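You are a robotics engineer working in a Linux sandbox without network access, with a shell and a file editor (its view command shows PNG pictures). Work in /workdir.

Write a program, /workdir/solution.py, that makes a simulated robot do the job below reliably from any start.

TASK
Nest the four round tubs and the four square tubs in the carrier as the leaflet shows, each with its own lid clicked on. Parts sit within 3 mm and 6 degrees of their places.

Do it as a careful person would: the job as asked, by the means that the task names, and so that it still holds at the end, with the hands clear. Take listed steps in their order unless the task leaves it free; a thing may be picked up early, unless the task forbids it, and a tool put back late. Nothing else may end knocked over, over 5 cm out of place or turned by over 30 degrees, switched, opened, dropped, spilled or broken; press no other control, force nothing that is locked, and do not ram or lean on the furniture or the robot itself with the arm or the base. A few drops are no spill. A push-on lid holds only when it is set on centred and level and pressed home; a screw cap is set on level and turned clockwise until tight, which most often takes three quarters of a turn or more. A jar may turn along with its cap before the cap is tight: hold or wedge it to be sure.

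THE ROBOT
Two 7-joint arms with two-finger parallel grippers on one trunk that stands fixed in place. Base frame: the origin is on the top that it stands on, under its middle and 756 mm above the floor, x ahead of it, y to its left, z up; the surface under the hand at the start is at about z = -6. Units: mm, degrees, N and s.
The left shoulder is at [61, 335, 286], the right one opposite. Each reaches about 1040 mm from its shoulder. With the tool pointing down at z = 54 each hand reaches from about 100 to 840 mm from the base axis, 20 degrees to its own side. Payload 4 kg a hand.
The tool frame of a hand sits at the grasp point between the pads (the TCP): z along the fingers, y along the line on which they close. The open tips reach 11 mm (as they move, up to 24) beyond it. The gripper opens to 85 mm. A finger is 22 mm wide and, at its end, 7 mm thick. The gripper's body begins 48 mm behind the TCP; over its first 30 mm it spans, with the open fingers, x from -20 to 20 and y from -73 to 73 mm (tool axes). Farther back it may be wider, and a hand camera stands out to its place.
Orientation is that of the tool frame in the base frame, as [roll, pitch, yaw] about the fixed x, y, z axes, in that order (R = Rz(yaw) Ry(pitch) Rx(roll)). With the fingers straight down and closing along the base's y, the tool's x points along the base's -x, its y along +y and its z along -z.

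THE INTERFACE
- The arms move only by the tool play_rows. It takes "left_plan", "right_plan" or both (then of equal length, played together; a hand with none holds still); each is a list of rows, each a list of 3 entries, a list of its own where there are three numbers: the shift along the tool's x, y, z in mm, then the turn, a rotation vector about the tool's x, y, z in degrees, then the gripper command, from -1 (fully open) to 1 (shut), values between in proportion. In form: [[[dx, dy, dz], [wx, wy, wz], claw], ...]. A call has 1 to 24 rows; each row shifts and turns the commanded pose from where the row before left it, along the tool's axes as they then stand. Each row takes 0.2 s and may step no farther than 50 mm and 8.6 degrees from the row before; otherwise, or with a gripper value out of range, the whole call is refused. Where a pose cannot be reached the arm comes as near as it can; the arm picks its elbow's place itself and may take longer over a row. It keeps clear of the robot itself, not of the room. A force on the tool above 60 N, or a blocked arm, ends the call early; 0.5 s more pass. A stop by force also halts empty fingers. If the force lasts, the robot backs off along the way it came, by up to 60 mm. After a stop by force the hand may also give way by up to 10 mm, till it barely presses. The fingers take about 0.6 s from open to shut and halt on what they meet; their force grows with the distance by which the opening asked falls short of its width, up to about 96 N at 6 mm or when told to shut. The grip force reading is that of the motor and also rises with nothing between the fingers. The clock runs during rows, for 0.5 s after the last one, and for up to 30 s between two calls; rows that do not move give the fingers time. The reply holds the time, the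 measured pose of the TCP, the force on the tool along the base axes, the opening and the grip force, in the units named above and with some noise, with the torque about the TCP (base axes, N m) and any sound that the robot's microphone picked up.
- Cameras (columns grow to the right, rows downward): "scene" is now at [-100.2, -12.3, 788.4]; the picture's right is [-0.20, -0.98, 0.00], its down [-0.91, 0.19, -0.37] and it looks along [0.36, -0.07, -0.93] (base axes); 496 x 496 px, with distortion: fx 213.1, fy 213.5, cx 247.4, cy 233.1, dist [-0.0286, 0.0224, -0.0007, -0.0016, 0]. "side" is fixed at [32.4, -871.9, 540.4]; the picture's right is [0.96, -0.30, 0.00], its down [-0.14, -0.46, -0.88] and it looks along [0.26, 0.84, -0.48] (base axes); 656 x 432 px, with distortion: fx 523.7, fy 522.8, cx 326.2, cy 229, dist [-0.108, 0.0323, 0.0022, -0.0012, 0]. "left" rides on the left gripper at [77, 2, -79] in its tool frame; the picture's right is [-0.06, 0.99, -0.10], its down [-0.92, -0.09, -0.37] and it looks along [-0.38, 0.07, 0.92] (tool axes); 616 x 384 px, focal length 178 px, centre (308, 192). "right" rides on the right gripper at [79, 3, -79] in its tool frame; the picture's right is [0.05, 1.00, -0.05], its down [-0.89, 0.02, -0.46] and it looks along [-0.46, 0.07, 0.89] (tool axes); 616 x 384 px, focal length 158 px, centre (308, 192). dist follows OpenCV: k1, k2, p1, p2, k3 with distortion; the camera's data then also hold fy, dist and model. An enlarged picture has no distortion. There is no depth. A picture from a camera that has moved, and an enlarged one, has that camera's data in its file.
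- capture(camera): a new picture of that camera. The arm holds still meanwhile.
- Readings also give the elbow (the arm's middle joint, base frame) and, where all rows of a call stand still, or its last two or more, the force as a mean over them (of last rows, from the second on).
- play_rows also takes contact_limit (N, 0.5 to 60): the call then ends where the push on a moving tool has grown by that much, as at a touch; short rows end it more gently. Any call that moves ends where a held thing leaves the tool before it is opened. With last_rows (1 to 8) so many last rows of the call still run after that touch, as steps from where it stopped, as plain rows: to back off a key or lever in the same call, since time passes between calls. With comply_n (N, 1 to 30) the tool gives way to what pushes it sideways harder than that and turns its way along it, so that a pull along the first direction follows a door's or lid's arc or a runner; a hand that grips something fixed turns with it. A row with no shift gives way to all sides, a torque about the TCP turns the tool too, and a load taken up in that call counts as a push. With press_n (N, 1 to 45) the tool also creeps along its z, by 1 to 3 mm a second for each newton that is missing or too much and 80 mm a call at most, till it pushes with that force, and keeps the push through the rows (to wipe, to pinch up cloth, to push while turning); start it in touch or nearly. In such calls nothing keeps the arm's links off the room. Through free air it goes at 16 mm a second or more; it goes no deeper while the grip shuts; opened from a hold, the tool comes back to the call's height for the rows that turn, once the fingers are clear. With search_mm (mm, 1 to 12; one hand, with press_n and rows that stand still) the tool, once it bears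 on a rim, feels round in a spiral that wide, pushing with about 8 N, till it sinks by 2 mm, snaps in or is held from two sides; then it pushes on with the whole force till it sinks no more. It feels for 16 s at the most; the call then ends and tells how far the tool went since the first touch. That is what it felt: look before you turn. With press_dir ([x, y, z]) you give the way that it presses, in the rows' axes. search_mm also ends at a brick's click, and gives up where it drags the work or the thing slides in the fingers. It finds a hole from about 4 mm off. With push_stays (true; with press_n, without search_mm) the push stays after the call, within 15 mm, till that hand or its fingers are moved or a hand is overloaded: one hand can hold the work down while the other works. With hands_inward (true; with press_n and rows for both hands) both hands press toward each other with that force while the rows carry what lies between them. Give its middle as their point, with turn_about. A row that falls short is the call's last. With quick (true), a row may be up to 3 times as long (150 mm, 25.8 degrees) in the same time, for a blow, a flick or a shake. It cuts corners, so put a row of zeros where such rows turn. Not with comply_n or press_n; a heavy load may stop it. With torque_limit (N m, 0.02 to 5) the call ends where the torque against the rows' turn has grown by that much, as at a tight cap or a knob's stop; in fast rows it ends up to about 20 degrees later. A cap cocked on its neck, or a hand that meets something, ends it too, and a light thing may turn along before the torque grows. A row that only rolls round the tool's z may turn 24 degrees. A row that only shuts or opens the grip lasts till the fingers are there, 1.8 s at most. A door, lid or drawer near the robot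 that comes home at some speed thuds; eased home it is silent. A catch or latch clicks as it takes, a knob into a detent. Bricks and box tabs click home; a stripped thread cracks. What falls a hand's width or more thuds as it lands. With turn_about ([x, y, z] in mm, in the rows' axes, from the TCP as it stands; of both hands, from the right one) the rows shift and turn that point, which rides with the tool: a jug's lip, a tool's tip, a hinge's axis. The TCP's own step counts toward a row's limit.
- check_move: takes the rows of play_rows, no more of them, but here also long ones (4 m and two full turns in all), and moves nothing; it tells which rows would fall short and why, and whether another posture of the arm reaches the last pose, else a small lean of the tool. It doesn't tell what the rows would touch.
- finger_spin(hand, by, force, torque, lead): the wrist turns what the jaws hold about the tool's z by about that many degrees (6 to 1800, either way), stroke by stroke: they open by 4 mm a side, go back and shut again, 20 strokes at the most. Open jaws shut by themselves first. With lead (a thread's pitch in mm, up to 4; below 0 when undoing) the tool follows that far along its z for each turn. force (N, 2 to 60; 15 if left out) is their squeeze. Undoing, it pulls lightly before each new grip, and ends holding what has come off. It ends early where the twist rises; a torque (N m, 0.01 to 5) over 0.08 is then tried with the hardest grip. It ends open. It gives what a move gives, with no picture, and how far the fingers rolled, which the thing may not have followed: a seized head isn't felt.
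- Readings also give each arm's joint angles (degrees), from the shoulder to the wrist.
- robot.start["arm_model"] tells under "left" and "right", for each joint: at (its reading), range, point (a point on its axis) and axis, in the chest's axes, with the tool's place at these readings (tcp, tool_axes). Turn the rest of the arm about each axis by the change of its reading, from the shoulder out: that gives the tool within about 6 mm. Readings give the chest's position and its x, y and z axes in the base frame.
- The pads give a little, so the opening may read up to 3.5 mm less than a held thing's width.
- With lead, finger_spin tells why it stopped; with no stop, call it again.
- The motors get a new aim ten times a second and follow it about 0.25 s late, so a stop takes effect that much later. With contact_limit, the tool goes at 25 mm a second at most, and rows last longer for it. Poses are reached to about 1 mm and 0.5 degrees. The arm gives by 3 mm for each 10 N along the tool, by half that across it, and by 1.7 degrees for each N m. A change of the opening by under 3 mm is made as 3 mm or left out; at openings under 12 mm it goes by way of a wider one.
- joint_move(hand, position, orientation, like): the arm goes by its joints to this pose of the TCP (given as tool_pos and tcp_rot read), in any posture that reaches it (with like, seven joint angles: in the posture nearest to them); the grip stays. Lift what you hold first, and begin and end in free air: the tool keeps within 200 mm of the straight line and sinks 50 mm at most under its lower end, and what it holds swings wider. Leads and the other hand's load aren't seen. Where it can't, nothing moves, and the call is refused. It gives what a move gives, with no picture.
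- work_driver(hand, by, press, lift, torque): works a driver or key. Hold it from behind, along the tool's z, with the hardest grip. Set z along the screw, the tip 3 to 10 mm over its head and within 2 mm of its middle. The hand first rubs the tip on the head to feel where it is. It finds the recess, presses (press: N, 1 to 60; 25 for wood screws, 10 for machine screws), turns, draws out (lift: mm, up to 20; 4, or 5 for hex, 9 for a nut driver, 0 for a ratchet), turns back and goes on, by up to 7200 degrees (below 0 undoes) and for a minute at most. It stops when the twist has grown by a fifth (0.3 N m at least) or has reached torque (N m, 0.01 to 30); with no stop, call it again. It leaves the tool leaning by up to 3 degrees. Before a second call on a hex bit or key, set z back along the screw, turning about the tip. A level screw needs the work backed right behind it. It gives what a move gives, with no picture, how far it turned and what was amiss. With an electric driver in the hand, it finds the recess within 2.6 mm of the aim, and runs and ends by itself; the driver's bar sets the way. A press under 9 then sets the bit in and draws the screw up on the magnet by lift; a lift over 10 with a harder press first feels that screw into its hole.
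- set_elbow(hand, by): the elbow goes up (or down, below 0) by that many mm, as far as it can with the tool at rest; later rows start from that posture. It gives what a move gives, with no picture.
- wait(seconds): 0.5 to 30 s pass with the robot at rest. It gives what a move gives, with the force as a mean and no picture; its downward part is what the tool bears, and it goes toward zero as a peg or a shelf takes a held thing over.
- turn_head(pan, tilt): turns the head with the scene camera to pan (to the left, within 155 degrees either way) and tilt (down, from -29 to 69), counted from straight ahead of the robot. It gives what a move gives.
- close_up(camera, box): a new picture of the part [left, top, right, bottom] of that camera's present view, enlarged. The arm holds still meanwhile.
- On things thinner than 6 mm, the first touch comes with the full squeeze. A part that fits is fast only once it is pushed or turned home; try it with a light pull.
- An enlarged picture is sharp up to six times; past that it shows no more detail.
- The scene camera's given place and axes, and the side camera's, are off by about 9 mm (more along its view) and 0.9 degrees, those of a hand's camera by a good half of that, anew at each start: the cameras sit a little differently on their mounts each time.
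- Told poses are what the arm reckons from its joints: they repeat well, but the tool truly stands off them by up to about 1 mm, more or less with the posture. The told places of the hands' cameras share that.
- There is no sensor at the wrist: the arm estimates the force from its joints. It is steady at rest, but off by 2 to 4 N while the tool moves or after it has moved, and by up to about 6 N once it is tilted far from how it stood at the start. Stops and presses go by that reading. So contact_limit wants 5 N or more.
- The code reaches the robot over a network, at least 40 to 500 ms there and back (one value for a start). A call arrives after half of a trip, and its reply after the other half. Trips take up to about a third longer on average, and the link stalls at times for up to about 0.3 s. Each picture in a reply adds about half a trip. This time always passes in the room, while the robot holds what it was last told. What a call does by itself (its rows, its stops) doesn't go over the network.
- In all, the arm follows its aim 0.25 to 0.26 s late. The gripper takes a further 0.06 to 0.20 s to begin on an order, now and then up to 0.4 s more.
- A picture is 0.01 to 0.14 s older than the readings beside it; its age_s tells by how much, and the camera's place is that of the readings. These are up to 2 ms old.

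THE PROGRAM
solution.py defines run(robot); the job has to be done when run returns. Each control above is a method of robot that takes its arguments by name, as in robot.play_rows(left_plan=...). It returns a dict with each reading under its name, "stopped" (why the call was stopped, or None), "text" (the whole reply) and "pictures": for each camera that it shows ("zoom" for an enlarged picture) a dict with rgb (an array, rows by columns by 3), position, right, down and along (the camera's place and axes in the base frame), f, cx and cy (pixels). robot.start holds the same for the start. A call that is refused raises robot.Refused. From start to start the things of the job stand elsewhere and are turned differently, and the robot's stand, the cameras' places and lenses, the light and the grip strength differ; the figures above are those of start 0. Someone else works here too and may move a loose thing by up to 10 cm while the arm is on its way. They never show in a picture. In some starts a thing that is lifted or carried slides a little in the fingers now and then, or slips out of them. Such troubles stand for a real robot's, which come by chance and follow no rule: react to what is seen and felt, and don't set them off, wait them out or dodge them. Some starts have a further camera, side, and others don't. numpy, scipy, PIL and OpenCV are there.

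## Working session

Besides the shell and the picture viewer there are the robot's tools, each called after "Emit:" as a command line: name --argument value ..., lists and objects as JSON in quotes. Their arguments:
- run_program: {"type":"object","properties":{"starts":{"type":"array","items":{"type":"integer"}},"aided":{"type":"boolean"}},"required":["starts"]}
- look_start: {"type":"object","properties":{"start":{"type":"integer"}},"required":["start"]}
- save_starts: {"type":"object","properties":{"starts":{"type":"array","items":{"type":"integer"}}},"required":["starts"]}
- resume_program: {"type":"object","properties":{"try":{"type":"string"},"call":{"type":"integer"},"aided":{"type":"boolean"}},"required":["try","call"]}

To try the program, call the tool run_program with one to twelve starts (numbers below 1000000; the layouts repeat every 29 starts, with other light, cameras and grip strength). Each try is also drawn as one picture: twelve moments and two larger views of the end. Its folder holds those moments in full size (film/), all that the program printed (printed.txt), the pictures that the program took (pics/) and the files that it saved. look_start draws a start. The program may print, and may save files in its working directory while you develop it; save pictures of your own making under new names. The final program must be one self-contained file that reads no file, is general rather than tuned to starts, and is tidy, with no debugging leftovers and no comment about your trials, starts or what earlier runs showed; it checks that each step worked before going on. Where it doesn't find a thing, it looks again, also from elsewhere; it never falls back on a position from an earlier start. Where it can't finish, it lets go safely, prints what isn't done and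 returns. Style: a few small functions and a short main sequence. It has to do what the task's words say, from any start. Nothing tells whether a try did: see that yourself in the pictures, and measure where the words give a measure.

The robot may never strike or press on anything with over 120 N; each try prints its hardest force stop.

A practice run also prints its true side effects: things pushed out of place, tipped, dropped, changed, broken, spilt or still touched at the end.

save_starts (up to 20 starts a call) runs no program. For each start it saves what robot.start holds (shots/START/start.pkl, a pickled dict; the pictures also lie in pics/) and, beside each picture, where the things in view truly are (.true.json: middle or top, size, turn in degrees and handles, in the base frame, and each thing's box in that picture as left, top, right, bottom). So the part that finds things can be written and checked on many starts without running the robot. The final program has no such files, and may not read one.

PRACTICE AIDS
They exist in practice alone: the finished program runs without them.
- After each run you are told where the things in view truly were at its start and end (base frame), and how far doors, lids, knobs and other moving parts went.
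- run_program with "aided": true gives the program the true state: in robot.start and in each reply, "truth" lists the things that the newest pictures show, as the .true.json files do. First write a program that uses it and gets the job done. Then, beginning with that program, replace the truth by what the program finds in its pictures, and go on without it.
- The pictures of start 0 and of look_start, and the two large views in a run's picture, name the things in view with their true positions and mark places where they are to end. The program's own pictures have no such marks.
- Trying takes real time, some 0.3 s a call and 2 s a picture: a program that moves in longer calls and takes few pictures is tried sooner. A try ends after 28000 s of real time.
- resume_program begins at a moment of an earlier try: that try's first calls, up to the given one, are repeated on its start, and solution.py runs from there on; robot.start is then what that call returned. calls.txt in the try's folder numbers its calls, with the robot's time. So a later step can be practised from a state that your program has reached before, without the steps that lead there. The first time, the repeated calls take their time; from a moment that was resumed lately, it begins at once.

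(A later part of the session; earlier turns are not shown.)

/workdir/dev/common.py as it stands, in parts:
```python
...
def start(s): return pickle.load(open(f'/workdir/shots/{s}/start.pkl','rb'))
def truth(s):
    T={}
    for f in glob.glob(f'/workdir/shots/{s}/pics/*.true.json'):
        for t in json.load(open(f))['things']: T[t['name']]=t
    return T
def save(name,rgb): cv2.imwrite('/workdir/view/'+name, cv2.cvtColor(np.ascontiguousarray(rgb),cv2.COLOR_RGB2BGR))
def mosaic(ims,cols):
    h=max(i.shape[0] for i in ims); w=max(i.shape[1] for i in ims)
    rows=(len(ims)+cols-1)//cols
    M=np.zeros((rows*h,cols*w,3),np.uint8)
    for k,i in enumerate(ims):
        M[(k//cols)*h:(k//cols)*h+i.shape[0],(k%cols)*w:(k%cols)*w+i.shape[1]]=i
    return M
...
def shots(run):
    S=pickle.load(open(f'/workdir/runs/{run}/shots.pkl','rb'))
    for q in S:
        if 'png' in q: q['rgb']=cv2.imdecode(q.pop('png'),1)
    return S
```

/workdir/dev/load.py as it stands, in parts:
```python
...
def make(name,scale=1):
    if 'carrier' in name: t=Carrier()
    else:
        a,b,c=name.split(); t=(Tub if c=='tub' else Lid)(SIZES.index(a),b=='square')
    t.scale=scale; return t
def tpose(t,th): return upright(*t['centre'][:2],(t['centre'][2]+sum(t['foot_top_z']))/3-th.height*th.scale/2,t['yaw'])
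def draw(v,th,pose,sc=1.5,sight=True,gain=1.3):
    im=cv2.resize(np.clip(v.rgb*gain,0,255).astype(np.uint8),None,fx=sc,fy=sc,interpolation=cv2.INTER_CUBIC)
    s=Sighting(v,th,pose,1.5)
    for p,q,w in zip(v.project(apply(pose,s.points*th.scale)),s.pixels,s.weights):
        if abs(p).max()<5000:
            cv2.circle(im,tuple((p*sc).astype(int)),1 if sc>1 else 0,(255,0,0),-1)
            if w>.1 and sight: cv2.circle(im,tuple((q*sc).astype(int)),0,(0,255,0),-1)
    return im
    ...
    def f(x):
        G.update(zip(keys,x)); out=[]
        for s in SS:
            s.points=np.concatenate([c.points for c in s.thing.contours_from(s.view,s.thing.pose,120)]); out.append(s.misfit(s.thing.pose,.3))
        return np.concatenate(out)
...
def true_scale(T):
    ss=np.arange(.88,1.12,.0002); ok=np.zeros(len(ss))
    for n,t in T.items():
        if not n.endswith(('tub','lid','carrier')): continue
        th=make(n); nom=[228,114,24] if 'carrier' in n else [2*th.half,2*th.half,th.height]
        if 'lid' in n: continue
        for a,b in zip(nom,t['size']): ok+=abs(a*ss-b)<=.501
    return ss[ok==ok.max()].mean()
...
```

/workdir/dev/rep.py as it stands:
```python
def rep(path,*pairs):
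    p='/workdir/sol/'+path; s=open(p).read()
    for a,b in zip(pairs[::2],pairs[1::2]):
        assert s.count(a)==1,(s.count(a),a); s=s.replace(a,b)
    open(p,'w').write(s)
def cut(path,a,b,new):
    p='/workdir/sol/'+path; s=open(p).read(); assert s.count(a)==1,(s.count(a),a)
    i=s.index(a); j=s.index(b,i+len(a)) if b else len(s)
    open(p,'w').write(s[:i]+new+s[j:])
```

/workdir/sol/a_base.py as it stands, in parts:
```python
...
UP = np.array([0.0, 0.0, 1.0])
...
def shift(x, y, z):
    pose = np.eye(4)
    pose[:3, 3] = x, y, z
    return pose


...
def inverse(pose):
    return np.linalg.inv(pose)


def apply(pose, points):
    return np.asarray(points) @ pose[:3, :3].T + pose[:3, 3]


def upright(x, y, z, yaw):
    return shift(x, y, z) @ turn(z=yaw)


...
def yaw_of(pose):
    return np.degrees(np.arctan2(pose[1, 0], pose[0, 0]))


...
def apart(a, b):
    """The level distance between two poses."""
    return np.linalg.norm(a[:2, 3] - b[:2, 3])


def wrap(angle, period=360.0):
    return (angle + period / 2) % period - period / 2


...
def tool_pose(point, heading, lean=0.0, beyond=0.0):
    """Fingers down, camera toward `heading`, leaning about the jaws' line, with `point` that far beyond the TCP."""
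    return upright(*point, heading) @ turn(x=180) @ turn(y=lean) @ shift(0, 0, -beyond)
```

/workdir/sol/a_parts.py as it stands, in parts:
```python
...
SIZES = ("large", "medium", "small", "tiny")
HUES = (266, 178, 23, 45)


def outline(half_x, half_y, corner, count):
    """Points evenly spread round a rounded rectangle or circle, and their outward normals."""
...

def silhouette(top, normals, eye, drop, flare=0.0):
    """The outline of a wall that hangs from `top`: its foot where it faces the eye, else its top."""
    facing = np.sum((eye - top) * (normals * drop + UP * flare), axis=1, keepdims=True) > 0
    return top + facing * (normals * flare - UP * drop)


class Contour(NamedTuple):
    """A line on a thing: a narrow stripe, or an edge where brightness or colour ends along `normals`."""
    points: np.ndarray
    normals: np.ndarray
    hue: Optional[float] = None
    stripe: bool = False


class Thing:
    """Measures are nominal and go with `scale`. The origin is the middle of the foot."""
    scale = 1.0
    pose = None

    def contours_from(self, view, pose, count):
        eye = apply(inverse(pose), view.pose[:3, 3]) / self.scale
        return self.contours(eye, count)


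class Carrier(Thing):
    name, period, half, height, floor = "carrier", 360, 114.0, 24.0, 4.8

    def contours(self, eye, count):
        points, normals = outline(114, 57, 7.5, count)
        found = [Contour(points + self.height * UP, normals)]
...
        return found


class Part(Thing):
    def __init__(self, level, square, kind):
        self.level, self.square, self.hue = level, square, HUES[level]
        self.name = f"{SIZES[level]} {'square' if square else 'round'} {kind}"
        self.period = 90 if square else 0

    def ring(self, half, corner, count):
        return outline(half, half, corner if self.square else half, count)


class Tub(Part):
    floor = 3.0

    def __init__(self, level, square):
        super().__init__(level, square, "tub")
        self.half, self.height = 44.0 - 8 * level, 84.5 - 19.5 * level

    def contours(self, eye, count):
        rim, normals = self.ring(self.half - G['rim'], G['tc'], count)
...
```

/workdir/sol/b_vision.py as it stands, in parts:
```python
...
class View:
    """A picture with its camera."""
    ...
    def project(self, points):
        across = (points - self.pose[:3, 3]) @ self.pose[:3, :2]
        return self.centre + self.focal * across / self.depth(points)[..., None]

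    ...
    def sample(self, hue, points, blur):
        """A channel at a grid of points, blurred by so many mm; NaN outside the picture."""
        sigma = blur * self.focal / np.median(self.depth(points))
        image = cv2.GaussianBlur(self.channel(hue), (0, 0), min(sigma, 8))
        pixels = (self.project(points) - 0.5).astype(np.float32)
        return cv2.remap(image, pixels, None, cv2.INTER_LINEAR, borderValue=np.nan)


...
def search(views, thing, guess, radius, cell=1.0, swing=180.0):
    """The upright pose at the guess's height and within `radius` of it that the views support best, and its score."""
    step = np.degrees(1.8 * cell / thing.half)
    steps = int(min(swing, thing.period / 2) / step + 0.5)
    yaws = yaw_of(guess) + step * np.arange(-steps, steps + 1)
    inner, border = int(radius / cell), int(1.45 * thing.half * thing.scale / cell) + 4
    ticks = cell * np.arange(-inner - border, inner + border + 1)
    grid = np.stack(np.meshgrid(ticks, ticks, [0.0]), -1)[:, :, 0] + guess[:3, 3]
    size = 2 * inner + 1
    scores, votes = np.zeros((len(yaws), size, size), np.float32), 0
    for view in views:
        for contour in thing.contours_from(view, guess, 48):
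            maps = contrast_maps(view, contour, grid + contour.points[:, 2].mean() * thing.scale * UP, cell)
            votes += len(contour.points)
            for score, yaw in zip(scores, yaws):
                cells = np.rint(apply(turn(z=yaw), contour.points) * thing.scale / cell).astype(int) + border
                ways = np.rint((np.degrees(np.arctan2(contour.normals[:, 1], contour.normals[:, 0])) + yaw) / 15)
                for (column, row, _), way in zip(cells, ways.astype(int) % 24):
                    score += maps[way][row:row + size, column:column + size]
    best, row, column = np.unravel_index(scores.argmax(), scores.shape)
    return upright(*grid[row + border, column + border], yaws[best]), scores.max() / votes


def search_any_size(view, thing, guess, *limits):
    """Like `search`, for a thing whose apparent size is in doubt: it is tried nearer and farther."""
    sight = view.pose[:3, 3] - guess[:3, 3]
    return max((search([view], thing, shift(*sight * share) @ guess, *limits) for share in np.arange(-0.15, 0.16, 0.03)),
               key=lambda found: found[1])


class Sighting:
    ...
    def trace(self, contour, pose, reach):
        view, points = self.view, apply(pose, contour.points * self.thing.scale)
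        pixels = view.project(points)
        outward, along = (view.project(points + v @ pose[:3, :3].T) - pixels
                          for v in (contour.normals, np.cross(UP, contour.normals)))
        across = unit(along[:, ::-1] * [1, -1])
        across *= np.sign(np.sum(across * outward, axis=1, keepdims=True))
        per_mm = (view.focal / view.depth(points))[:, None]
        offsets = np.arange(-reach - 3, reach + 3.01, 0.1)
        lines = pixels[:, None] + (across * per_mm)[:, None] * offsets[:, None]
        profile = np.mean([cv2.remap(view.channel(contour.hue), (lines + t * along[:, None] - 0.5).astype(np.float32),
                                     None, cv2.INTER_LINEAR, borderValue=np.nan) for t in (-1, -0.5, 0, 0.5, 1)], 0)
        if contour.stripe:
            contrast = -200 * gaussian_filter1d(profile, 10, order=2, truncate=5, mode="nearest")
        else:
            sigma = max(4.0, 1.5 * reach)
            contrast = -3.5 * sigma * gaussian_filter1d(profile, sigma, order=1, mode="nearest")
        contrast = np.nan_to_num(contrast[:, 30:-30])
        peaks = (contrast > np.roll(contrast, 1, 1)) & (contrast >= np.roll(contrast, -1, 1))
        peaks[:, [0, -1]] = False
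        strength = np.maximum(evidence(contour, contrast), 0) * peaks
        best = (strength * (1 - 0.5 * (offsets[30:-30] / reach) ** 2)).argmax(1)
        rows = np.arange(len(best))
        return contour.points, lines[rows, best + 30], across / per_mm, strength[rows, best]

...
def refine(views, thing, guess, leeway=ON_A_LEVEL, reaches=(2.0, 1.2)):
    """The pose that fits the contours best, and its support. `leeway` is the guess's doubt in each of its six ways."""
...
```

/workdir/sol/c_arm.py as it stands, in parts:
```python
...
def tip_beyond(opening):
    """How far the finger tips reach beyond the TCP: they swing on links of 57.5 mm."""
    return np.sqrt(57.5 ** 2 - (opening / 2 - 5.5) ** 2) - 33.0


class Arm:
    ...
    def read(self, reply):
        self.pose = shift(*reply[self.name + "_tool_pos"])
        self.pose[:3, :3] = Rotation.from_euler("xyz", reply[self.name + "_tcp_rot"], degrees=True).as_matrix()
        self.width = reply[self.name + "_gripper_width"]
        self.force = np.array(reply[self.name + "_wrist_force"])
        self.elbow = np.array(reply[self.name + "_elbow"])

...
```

View /workdir/view/a.png

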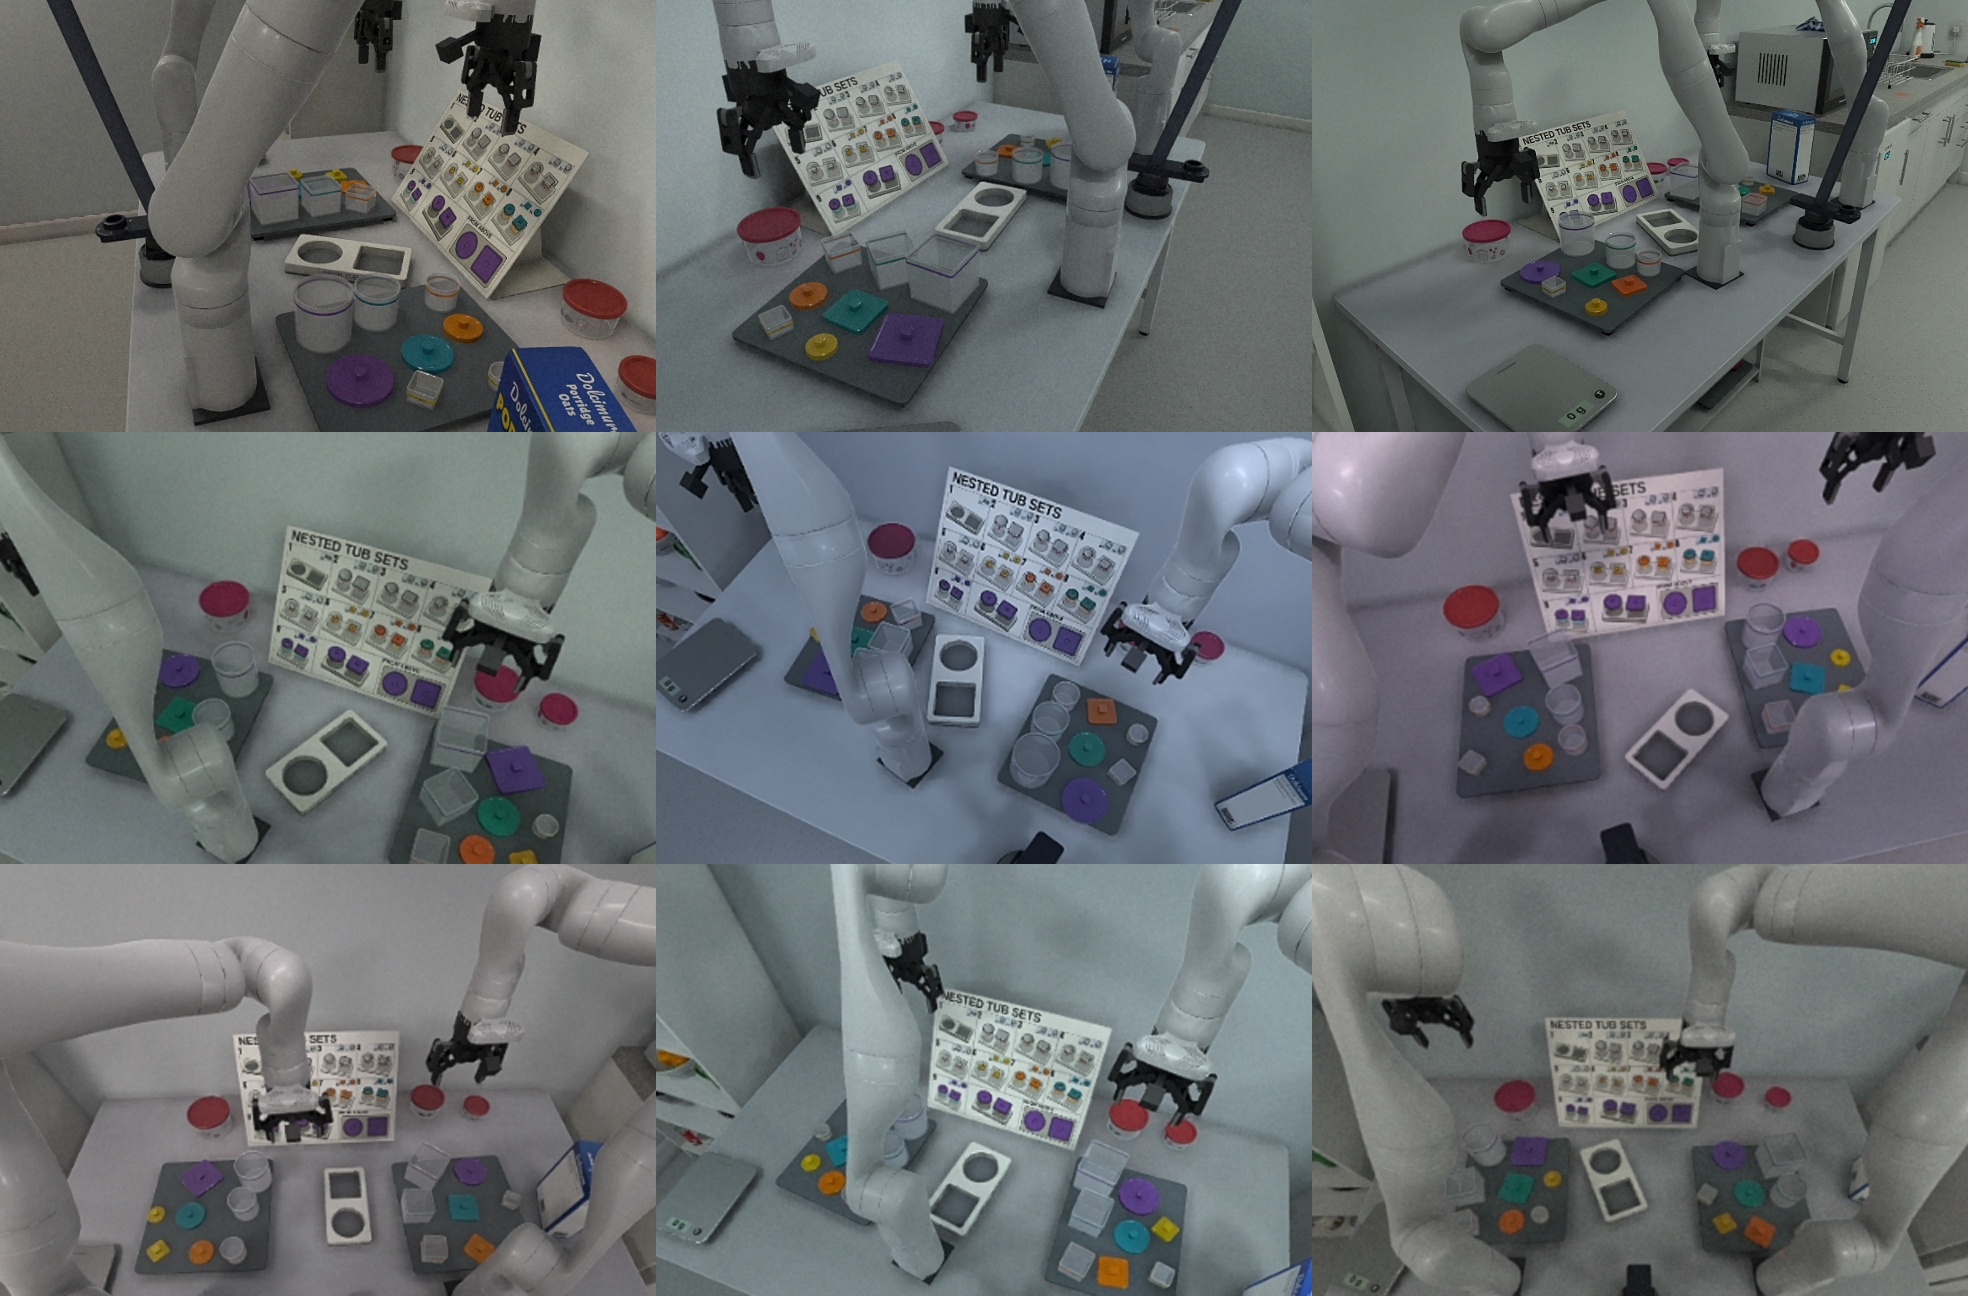

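```bash
cd /workdir && PYTHONPATH=dev python3 - <<'E'
from rep import *
cut('a_parts.py','def silhouette','class Contour','''def silhouette(top, normals, eye, drop):
    """The outline of a wall that hangs from `top`: its foot where it faces the eye, else its top."""
    return top - UP * drop * (np.sum((eye - top) * normals, axis=1, keepdims=True) > 0)


''')
cut('a_parts.py','class Thing:',None,'''class Thing:
    """Measures are nominal and go with `scale`. The origin is the middle of the foot."""
    scale = 1.0
    pose = None

    @property
    def top(self):
        return apply(self.pose, self.height * self.scale * UP)

    def contours_from(self, view, pose, count):
        eye = apply(inverse(pose), view.pose[:3, 3]) / self.scale
        return self.contours(eye, count)


class Carrier(Thing):
    name, period, radius, height = "carrier", 360, 125.0, 24.0

    def contours(self, eye, count):
        points, normals = outline(114, 57, 7.5, count)
        found = [Contour(points + self.height * UP, normals)]
        for middle, corner in ((-57, 42.55), (57, 6.1)):
            points, normals = outline(42.55, 42.55, corner, count // 2)
            found.append(Contour(silhouette(points + [middle, 0, 23.4], -normals, eye, 14.7), -normals))
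        return found

    def well(self, square):
        return self.pose @ shift(*self.scale * np.array([57 if square else -57, 0, 4.8]))


class Part(Thing):
    """`rise` is its place's height over the well's floor, `bite` how far below its top the finger tips go."""
    diagonal = False

    def __init__(self, level, square, kind, half):
        self.level, self.square, self.half, self.hue = level, square, half, HUES[level]
        self.name = f"{SIZES[level]} {'square' if square else 'round'} {kind}"
        self.period, self.radius = (90, 1.33 * half) if square else (0, half)

    def ring(self, half, corner, count):
        return outline(half, half, corner if self.square else half, count)

    def headings(self, pose):
        """The hand's headings in which the fingers fit."""
        return yaw_of(pose) + 45 * self.diagonal + np.arange(0, 360, self.period or 15)

    def grip(self, pose, heading, lean=0.0):
        """Where the tool is when it holds the part."""
        bite = self.bite_at(lean)
        middle = apply(pose, (self.height * self.scale - 4) * UP)
        return tool_pose(middle, heading, lean, tip_beyond(self.holding) + 4 - bite)


class Tub(Part):
    def __init__(self, level, square):
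        super().__init__(level, square, "tub", 44.0 - 8 * level)
        self.height, self.rise = 84.5 - 19.5 * level, 3.0 * level
        self.diagonal = square and level >= 2

    def contours(self, eye, count):
        rim, normals = self.ring(self.half - 1, 4.4, count)
        return [Contour(rim + self.height * UP, normals, None, True),
                Contour(rim + 0.9 * normals + (self.height - 8.9) * UP, normals, self.hue, True)]

    def room(self, width, diagonal):
        """How far from the axis something that wide can go before it meets the wall."""
        inner = (self.half - 2.5) * self.scale
        if self.square:
            return inner * np.sqrt(2) - width / 2 if diagonal else inner
        return np.sqrt(inner ** 2 - width ** 2 / 4)

    def bite_at(self, lean):
        return (14 if self.level < 2 else 10) + 0.1 * abs(lean)

    @property
    def holding(self):
        return 2 * (self.room(FINGER_BACK, self.diagonal) - FINGER_THICK) + 4

    @property
    def loose(self):
        return max(self.holding - 12, 0.0)


class Lid(Part):
    height, holding, loose = 21.7, 10.0, 24.0

    def __init__(self, tub):
        super().__init__(tub.level, tub.square, "lid", tub.half + 2.55)
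        self.tub, self.rise = tub, tub.rise + tub.height - 6.7

    def contours(self, eye, count):
        points, normals = self.ring(self.half, 7.9, count)
        return [Contour(silhouette(points + 9.35 * UP, normals, eye, 9.35), normals, self.hue)]

    def bite_at(self, lean):
        return min(8.0, 10.5 * self.scale - 0.19 * abs(lean))

''')
rep('a_parts.py','HUES = (266, 178, 23, 45)\n','''HUES = (266, 178, 23, 45)
FINGER_THICK, FINGER_BACK, FINGER_LINK = 13.5, 13.0, 26.0  # the last two are widths
''')
rep('b_vision.py','1.8 * cell / thing.half','2.2 * cell / thing.radius','1.45 * thing.half * thing.scale','1.05 * thing.radius * thing.scale',
'sigma = max(4.0, 1.5 * reach)','sigma = max(4.0, 1.5 * reach, 10 / per_mm.mean())')
E
cat > /tmp/a.py <<'E'
exec(open('/workdir/dev/load.py').read())
import time
cal=pickle.load(open('/tmp/cal.pkl','rb')); R=[]
for st in (0,2,5,6,10,13,24):
    S=shots(f'009_start{st}')[2:]; T=truth(st); T.update(S[0]['truth']); s=true_scale(T)
    for i,h in enumerate(('left','right')):
      Q=[q for q in S if q['hand']==h]
      for k in (0,6,7,8):
        v=View(Q[k],cal[st,h][0]); c=Q[k]['tp']; z=cal[st,h][2][2,3]+21
        for lv in range(4):
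          for sq in (0,1):
            for th in (Tub(lv,sq),Lid(Tub(lv,sq))):
                th.scale=s
                if th.name not in T: continue
                p,sc=search([v],th,upright(c[0],c[1],z,0),200,1.5); p,su=refine([v],th,p,(20,20,3,.01,.01,20))
                tp=tpose(T[th.name],th)
                R.append((k,isinstance(th,Lid),lv,apart(p,tp)<6,np.hypot(*(tp[:2,3]-c[:2]))<170,sc,su))
R=np.array(R)
for wide in (0,1):
  for lid in(0,1):
    for lv in range(4):
        r=R[((R[:,0]==7)==wide)&(R[:,1]==lid)&(R[:,2]==lv)]
        t=r[(r[:,3]==1)&(r[:,4]==1)]; f=r[r[:,3]==0]
        print(wide,lid,lv,'missed',int(((r[:,3]==0)&(r[:,4]==1)).sum()),'true sup',np.percentile(t[:,6],[0,10,50]),'false',np.percentile(f[:,6],[50,90,100]),'| score',np.percentile(t[:,5],[0,10,50]),np.percentile(f[:,5],[50,90,100]))
P=start(2)['pictures']['side']
def ray(u,v): 
    x=cv2.undistortPoints(np.array([[[u,v]]],float),np.array([[P['f'],0,P['cx']],[0,P['f'],P['cy']],[0,0,1]]),np.array(P['dist']))[0,0]; return x[0]*P['right']+x[1]*P['down']+P['along']
a=ray(1795-1312,182); b=ray(1803-1312,122); t=(-4-P['position'][2])/a[2]; print(P['position']+t*a,P['position']+b*t*np.hypot(*a[:2])/np.hypot(*b[:2]))
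A=np.array([start(s)['left_tool_pos']+start(s)['right_tool_pos']+start(s)['left_tcp_rot'][2:]+start(s)['right_tcp_rot'][2:] for s in range(29)]); print(A.min(0),A.max(0))
E
sed -i "s/t=(Tub if c=='tub' else Lid)(SIZES.index(a),b=='square')/t=Tub(SIZES.index(a),b=='square'); t=t if c=='tub' else Lid(t)/" dev/load.py
python3 /tmp/a.py
```

```text
0 0 0 missed 2 true sup [0.35 0.4  0.6 ] false [0.15 0.21 0.24] | score [0.21 0.3  0.42] [0.13 0.17 0.22]
0 0 1 missed 1 true sup [0.44 0.49 0.65] false [0.19 0.25 0.47] | score [0.24 0.29 0.43] [0.15 0.19 0.22]
0 0 2 missed 0 true sup [0.32 0.48 0.74] false [0.23 0.28 0.29] | score [0.21 0.32 0.54] [0.19 0.25 0.31]
0 0 3 missed 1 true sup [0.59 0.61 0.67] false [0.26 0.47 0.63] | score [0.29 0.4  0.5 ] [0.21 0.32 0.48]
0 1 0 missed 0 true sup [0.57 0.61 0.72] false [0.11 0.18 0.21] | score [0.63 0.64 0.73] [0.22 0.36 0.42]
0 1 1 missed 0 true sup [0.46 0.57 0.71] false [0.19 0.28 0.4 ] | score [0.51 0.63 0.74] [0.33 0.44 0.53]
0 1 2 missed 0 true sup [0.62 0.65 0.82] false [0.2  0.26 0.43] | score [0.8  0.84 0.85] [0.41 0.63 0.65]
0 1 3 missed 2 true sup [0.51 0.7  0.83] false [0.25 0.43 0.8 ] | score [0.58 0.8  0.86] [0.43 0.65 0.84]
1 0 0 missed 0 true sup [0.2  0.3  0.45] false [0.15 0.19 0.19] | score [0.15 0.29 0.36] [0.15 0.18 0.2 ]
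1 0 1 missed 0 true sup [0.36 0.39 0.45] false [0.16 0.22 0.23] | score [0.26 0.29 0.37] [0.18 0.21 0.21]
1 0 2 missed 1 true sup [0.34 0.41 0.53] false [0.19 0.23 0.23] | score [0.29 0.36 0.51] [0.24 0.27 0.29]
1 0 3 missed 1 true sup [0.36 0.37 0.44] false [0.25 0.49 0.57] | score [0.27 0.35 0.46] [0.27 0.35 0.42]
1 1 0 missed 0 true sup [0.62 0.66 0.74] false [0.16 0.22 0.23] | score [0.68 0.69 0.75] [0.41 0.47 0.48]
1 1 1 missed 0 true sup [0.43 0.46 0.71] false [0.17 0.22 0.25] | score [0.53 0.67 0.77] [0.52 0.57 0.58]
1 1 2 missed 0 true sup [0.73 0.74 0.83] false [0.26 0.32 0.39] | score [0.83 0.86 0.87] [0.72 0.77 0.79]
1 1 3 missed 4 true sup [0.79 0.79 0.85] false [0.21 0.54 0.89] | score [0.85 0.86 0.88] [0.69 0.87 0.88]
[ 295.64 -392.19   -4.  ] [ 294.39 -392.94  212.08]
[  70.4  -82.4  235.7  371.3 -627.1  234.1 -180.  -180. ] [543.5 805.8 338.4 526.7  87.3 344.8 180.  180. ]
```

```bash
cd /workdir && python3 - <<'E'
s=open('/tmp/a.py').read()
s=s[:s.index('R=np.array(R)')].replace('for lv in range(4):','for lv in (1,3):').replace('R=[]','R=[]; ims=[]')+'''                if apart(p,tp)>6 and su>.42:
                    print(st,h,k,th.name,p[:3,3],tp[:3,3],round(sc,2),round(su,2),S[-1]['truth'].get(th.name,{}).get('centre'))
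                    u=(v.project(p[:3,3])*3).astype(int); im=np.pad(draw(v,th,p,3,False),((150,150),(150,150),(0,0))); ims.append(im[u[1]:u[1]+300,u[0]:u[0]+300])
save('a.png',mosaic(ims[:18],6))
'''
open('/tmp/b.py','w').write(s)
E
python3 /tmp/b.py
```

```text
0 left 6 tiny square tub [427.2  287.48  22.48] [ 312.   -441.     14.99] 0.35 0.63 [312.0, -441.0, 28.0]
0 left 7 tiny square tub [427.18 288.11  16.48] [ 312.   -441.     14.99] 0.32 0.49 [312.0, -441.0, 28.0]
0 right 0 tiny square tub [417.56 124.06  23.9 ] [ 312.   -441.     14.99] 0.39 0.43 [312.0, -441.0, 28.0]
0 right 8 tiny square lid [ 307.95 -443.3     3.6 ] [427.   289.    14.81] 0.56 0.49 [427.0, 289.0, 26.0]
2 left 6 tiny round tub [114.68 652.5   27.4 ] [ 351.   -165.     18.43] 0.48 0.6 [351.0, -165.0, 32.0]
2 right 6 tiny square tub [202.93  -6.71  15.95] [222.   681.    18.43] 0.34 0.46 [222.0, 681.0, 32.0]
2 right 7 tiny square lid [ 265.56 -161.49   11.82] [ 268.   -156.     17.95] 0.87 0.89 [268.0, -156.0, 29.0]
5 left 8 tiny round tub [285.94 505.83  23.74] [206.    67.    19.96] 0.23 0.49 [206.0, 67.0, 33.0]
6 left 0 medium round tub [312.32 385.01  18.39] [284.   135.    12.04] 0.11 0.47 [284.0, 135.0, 45.0]
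6 left 6 tiny round tub [235.03 719.58  19.4 ] [389.   -28.    11.82] 0.32 0.54 [389.0, -28.0, 25.0]
6 left 7 tiny round tub [233.28 718.41  24.57] [389.   -28.    11.82] 0.3 0.57 [389.0, -28.0, 25.0]
6 right 8 tiny round lid [388.59 -33.54   0.2 ] [237. 721.  12.] 0.4 0.49 [237.0, 721.0, 23.0]
6 right 8 tiny square lid [285.14 -49.8    3.56] [174. 706.  12.] 0.43 0.45 [174.0, 706.0, 23.0]
10 left 6 tiny round lid [421.12 202.61   3.61] [ 296.   -575.     14.91] 0.54 0.61 [296.0, -575.0, 25.0]
10 left 8 tiny round lid [427.13 210.65   5.76] [ 296.   -575.     14.91] 0.51 0.47 [296.0, -575.0, 25.0]
10 right 8 tiny round tub [ 297.07 -574.41   17.03] [422.   198.    14.91] 0.27 0.61 [422.0, 198.0, 27.0]
13 left 6 tiny round tub [369.08 379.39  21.77] [ 161.   -461.     17.25] 0.3 0.47 [161.0, -461.0, 29.0]
13 left 7 tiny round tub [368.74 381.37  13.94] [ 161.   -461.     17.25] 0.27 0.48 [161.0, -461.0, 29.0]
13 left 7 tiny square tub [279.48 360.55  24.17] [ 281.   -503.     17.25] 0.17 0.43 [281.0, -503.0, 29.0]
13 left 8 tiny round lid [369.71 390.     7.13] [367.   383.    16.91] 0.84 0.8 [367.0, 383.0, 27.0]
24 left 7 tiny round lid [325.4  225.44   2.1 ] [325.   234.    12.85] 0.88 0.88 [325.0, 234.0, 24.0]
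```

View /workdir/view/a.png

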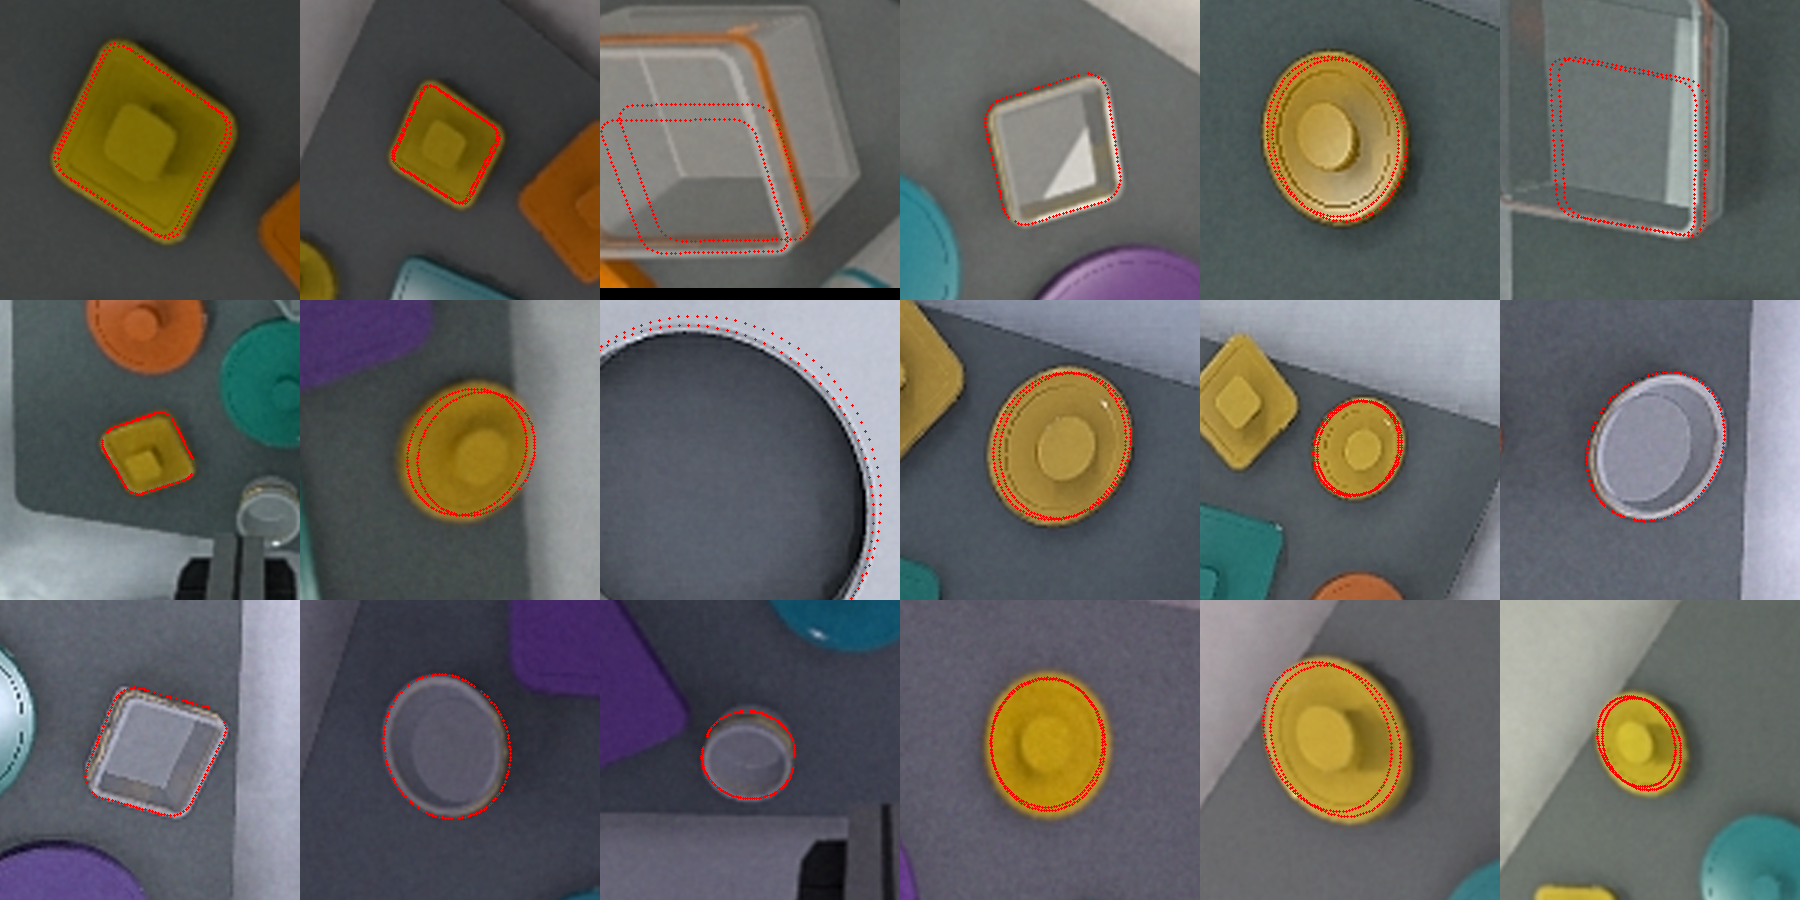

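```bash
cd /workdir && cat > /tmp/b.py <<'E'
exec(open('/workdir/dev/load.py').read())
cal=pickle.load(open('/tmp/cal.pkl','rb')); R=[]
for st in (0,2,5,6,10,13,24):
    S=shots(f'009_start{st}')[2:]; T=truth(st); T.update(S[0]['truth']); s=true_scale(T)
    for q in S:
        v=View(q,cal[st,q['hand']][0])
        for n,t in T.items():
            if not n.endswith(('tub','lid')): continue
            th=make(n,s); p=tpose(t,th)
            if np.hypot(*(p[:2,3]-q['tp'][:2]))<150:
                pts=apply(p,(th.ring(.6*th.half,3,24)[0]+UP*(th.height-12))*s)
                x=v.sample(th.hue,pts[None],1)
                if np.isfinite(x).all(): R.append((n.endswith('lid'),th.level,np.median(x),np.mean(x)))
R=np.array(R)
for lid in(0,1):
    for lv in range(4):
        r=R[(R[:,0]==lid)&(R[:,1]==lv)]; print(lid,lv,np.percentile(r[:,2],[0,5,50,95,100]),np.percentile(r[:,3],[0,5,50,95,100]))
import time
for s in range(29):
    st=start(s); T=truth(s); t=T['tub carrier']; C=Carrier(); t0=time.time(); out=[]
    for h in('left','right'):
        v=View(st['pictures'][h]); c=v.pose[:3,3]
        p,sc=search_any_size(v,C,upright(300,np.clip(c[1],-100,300),0,0),250,4.0); p,su=refine([v],C,p,(20,20,20,.1,.1,10),(6,3))
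        p=shift(*(v.pose[:3,3]-p[:3,3])*(-p[2,3])/(v.pose[2,3]-p[2,3]))@p
        out.append('%.2f %.2f e%.0f a%.0f'%(sc,su,np.hypot(*(p[:2,3]-t['centre'][:2])),wrap(yaw_of(p)-t['yaw'])))
    print(s,out,'t%.0f'%(time.time()-t0))
E
python3 /tmp/b.py
```

```text
0 0 [-0.02 -0.02 -0.    0.01  0.01] [-0.02 -0.02 -0.    0.01  0.01]
0 1 [-0.01 -0.01  0.01  0.01  0.02] [-0.02 -0.01  0.    0.01  0.02]
0 2 [-0.04 -0.02 -0.01  0.01  0.01] [-0.03 -0.02 -0.01  0.01  0.02]
0 3 [-0.03 -0.03 -0.01  0.02  0.05] [-0.03 -0.02 -0.01  0.02  0.05]
1 0 [0.21 0.23 0.3  0.39 0.45] [0.19 0.21 0.3  0.36 0.44]
1 1 [0.01 0.16 0.43 0.64 0.96] [0.1  0.19 0.42 0.59 0.96]
1 2 [0.43 0.49 0.78 1.32 1.43] [0.43 0.49 0.77 1.3  1.39]
1 3 [0.38 0.47 0.74 1.3  1.68] [0.38 0.46 0.74 1.28 1.64]
0 ['0.76 0.49 e5 a-0', '0.74 0.44 e11 a-0'] t2
1 ['0.73 0.51 e7 a0', '0.77 0.41 e6 a-0'] t2
2 ['0.66 0.41 e16 a1', '0.73 0.48 e10 a0'] t2
3 ['0.62 0.46 e1 a-1', '0.46 0.27 e5 a-1'] t2
4 ['0.75 0.41 e15 a0', '0.65 0.28 e9 a0'] t1
5 ['0.61 0.39 e11 a0', '0.37 0.21 e3 a-0'] t2
6 ['0.58 0.35 e2 a-0', '0.43 0.12 e302 a-178'] t1
7 ['0.48 0.32 e6 a-1', '0.69 0.46 e4 a0'] t1
8 ['0.59 0.37 e3 a0', '0.73 0.48 e11 a-0'] t1
9 ['0.29 0.12 e317 a23', '0.44 0.26 e2 a-0'] t1
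10 ['0.27 0.05 e346 a129', '0.69 0.38 e12 a-0'] t1
11 ['0.66 0.45 e10 a-0', '0.53 0.34 e10 a-0'] t1
12 ['0.52 0.26 e30 a1', '0.79 0.52 e7 a0'] t1
13 ['0.77 0.52 e6 a0', '0.69 0.47 e8 a-0'] t1
14 ['0.29 0.09 e294 a148', '0.78 0.51 e9 a0'] t1
15 ['0.32 0.15 e276 a-60', '0.76 0.50 e17 a-1'] t2
16 ['0.79 0.53 e8 a0', '0.57 0.32 e3 a0'] t2
17 ['0.53 0.33 e12 a-0', '0.78 0.40 e6 a-0'] t1
18 ['0.62 0.36 e19 a1', '0.80 0.44 e8 a0'] t1
19 ['0.73 0.45 e4 a0', '0.72 0.39 e2 a0'] t1
20 ['0.50 0.29 e6 a-0', '0.39 0.16 e268 a98'] t1
21 ['0.36 0.21 e370 a-88', '0.39 0.15 e80 a90'] t2
22 ['0.54 0.31 e11 a-0', '0.75 0.48 e10 a0'] t1
23 ['0.55 0.22 e15 a-0', '0.81 0.57 e14 a1'] t1
24 ['0.54 0.35 e5 a1', '0.65 0.43 e10 a1'] t1
25 ['0.40 0.16 e318 a88', '0.57 0.35 e13 a1'] t1
26 ['0.77 0.51 e2 a1', '0.78 0.51 e9 a0'] t1
27 ['0.51 0.31 e9 a0', '0.69 0.49 e12 a1'] t1
28 ['0.58 0.45 e5 a-0', '0.37 0.21 e276 a88'] t1
```

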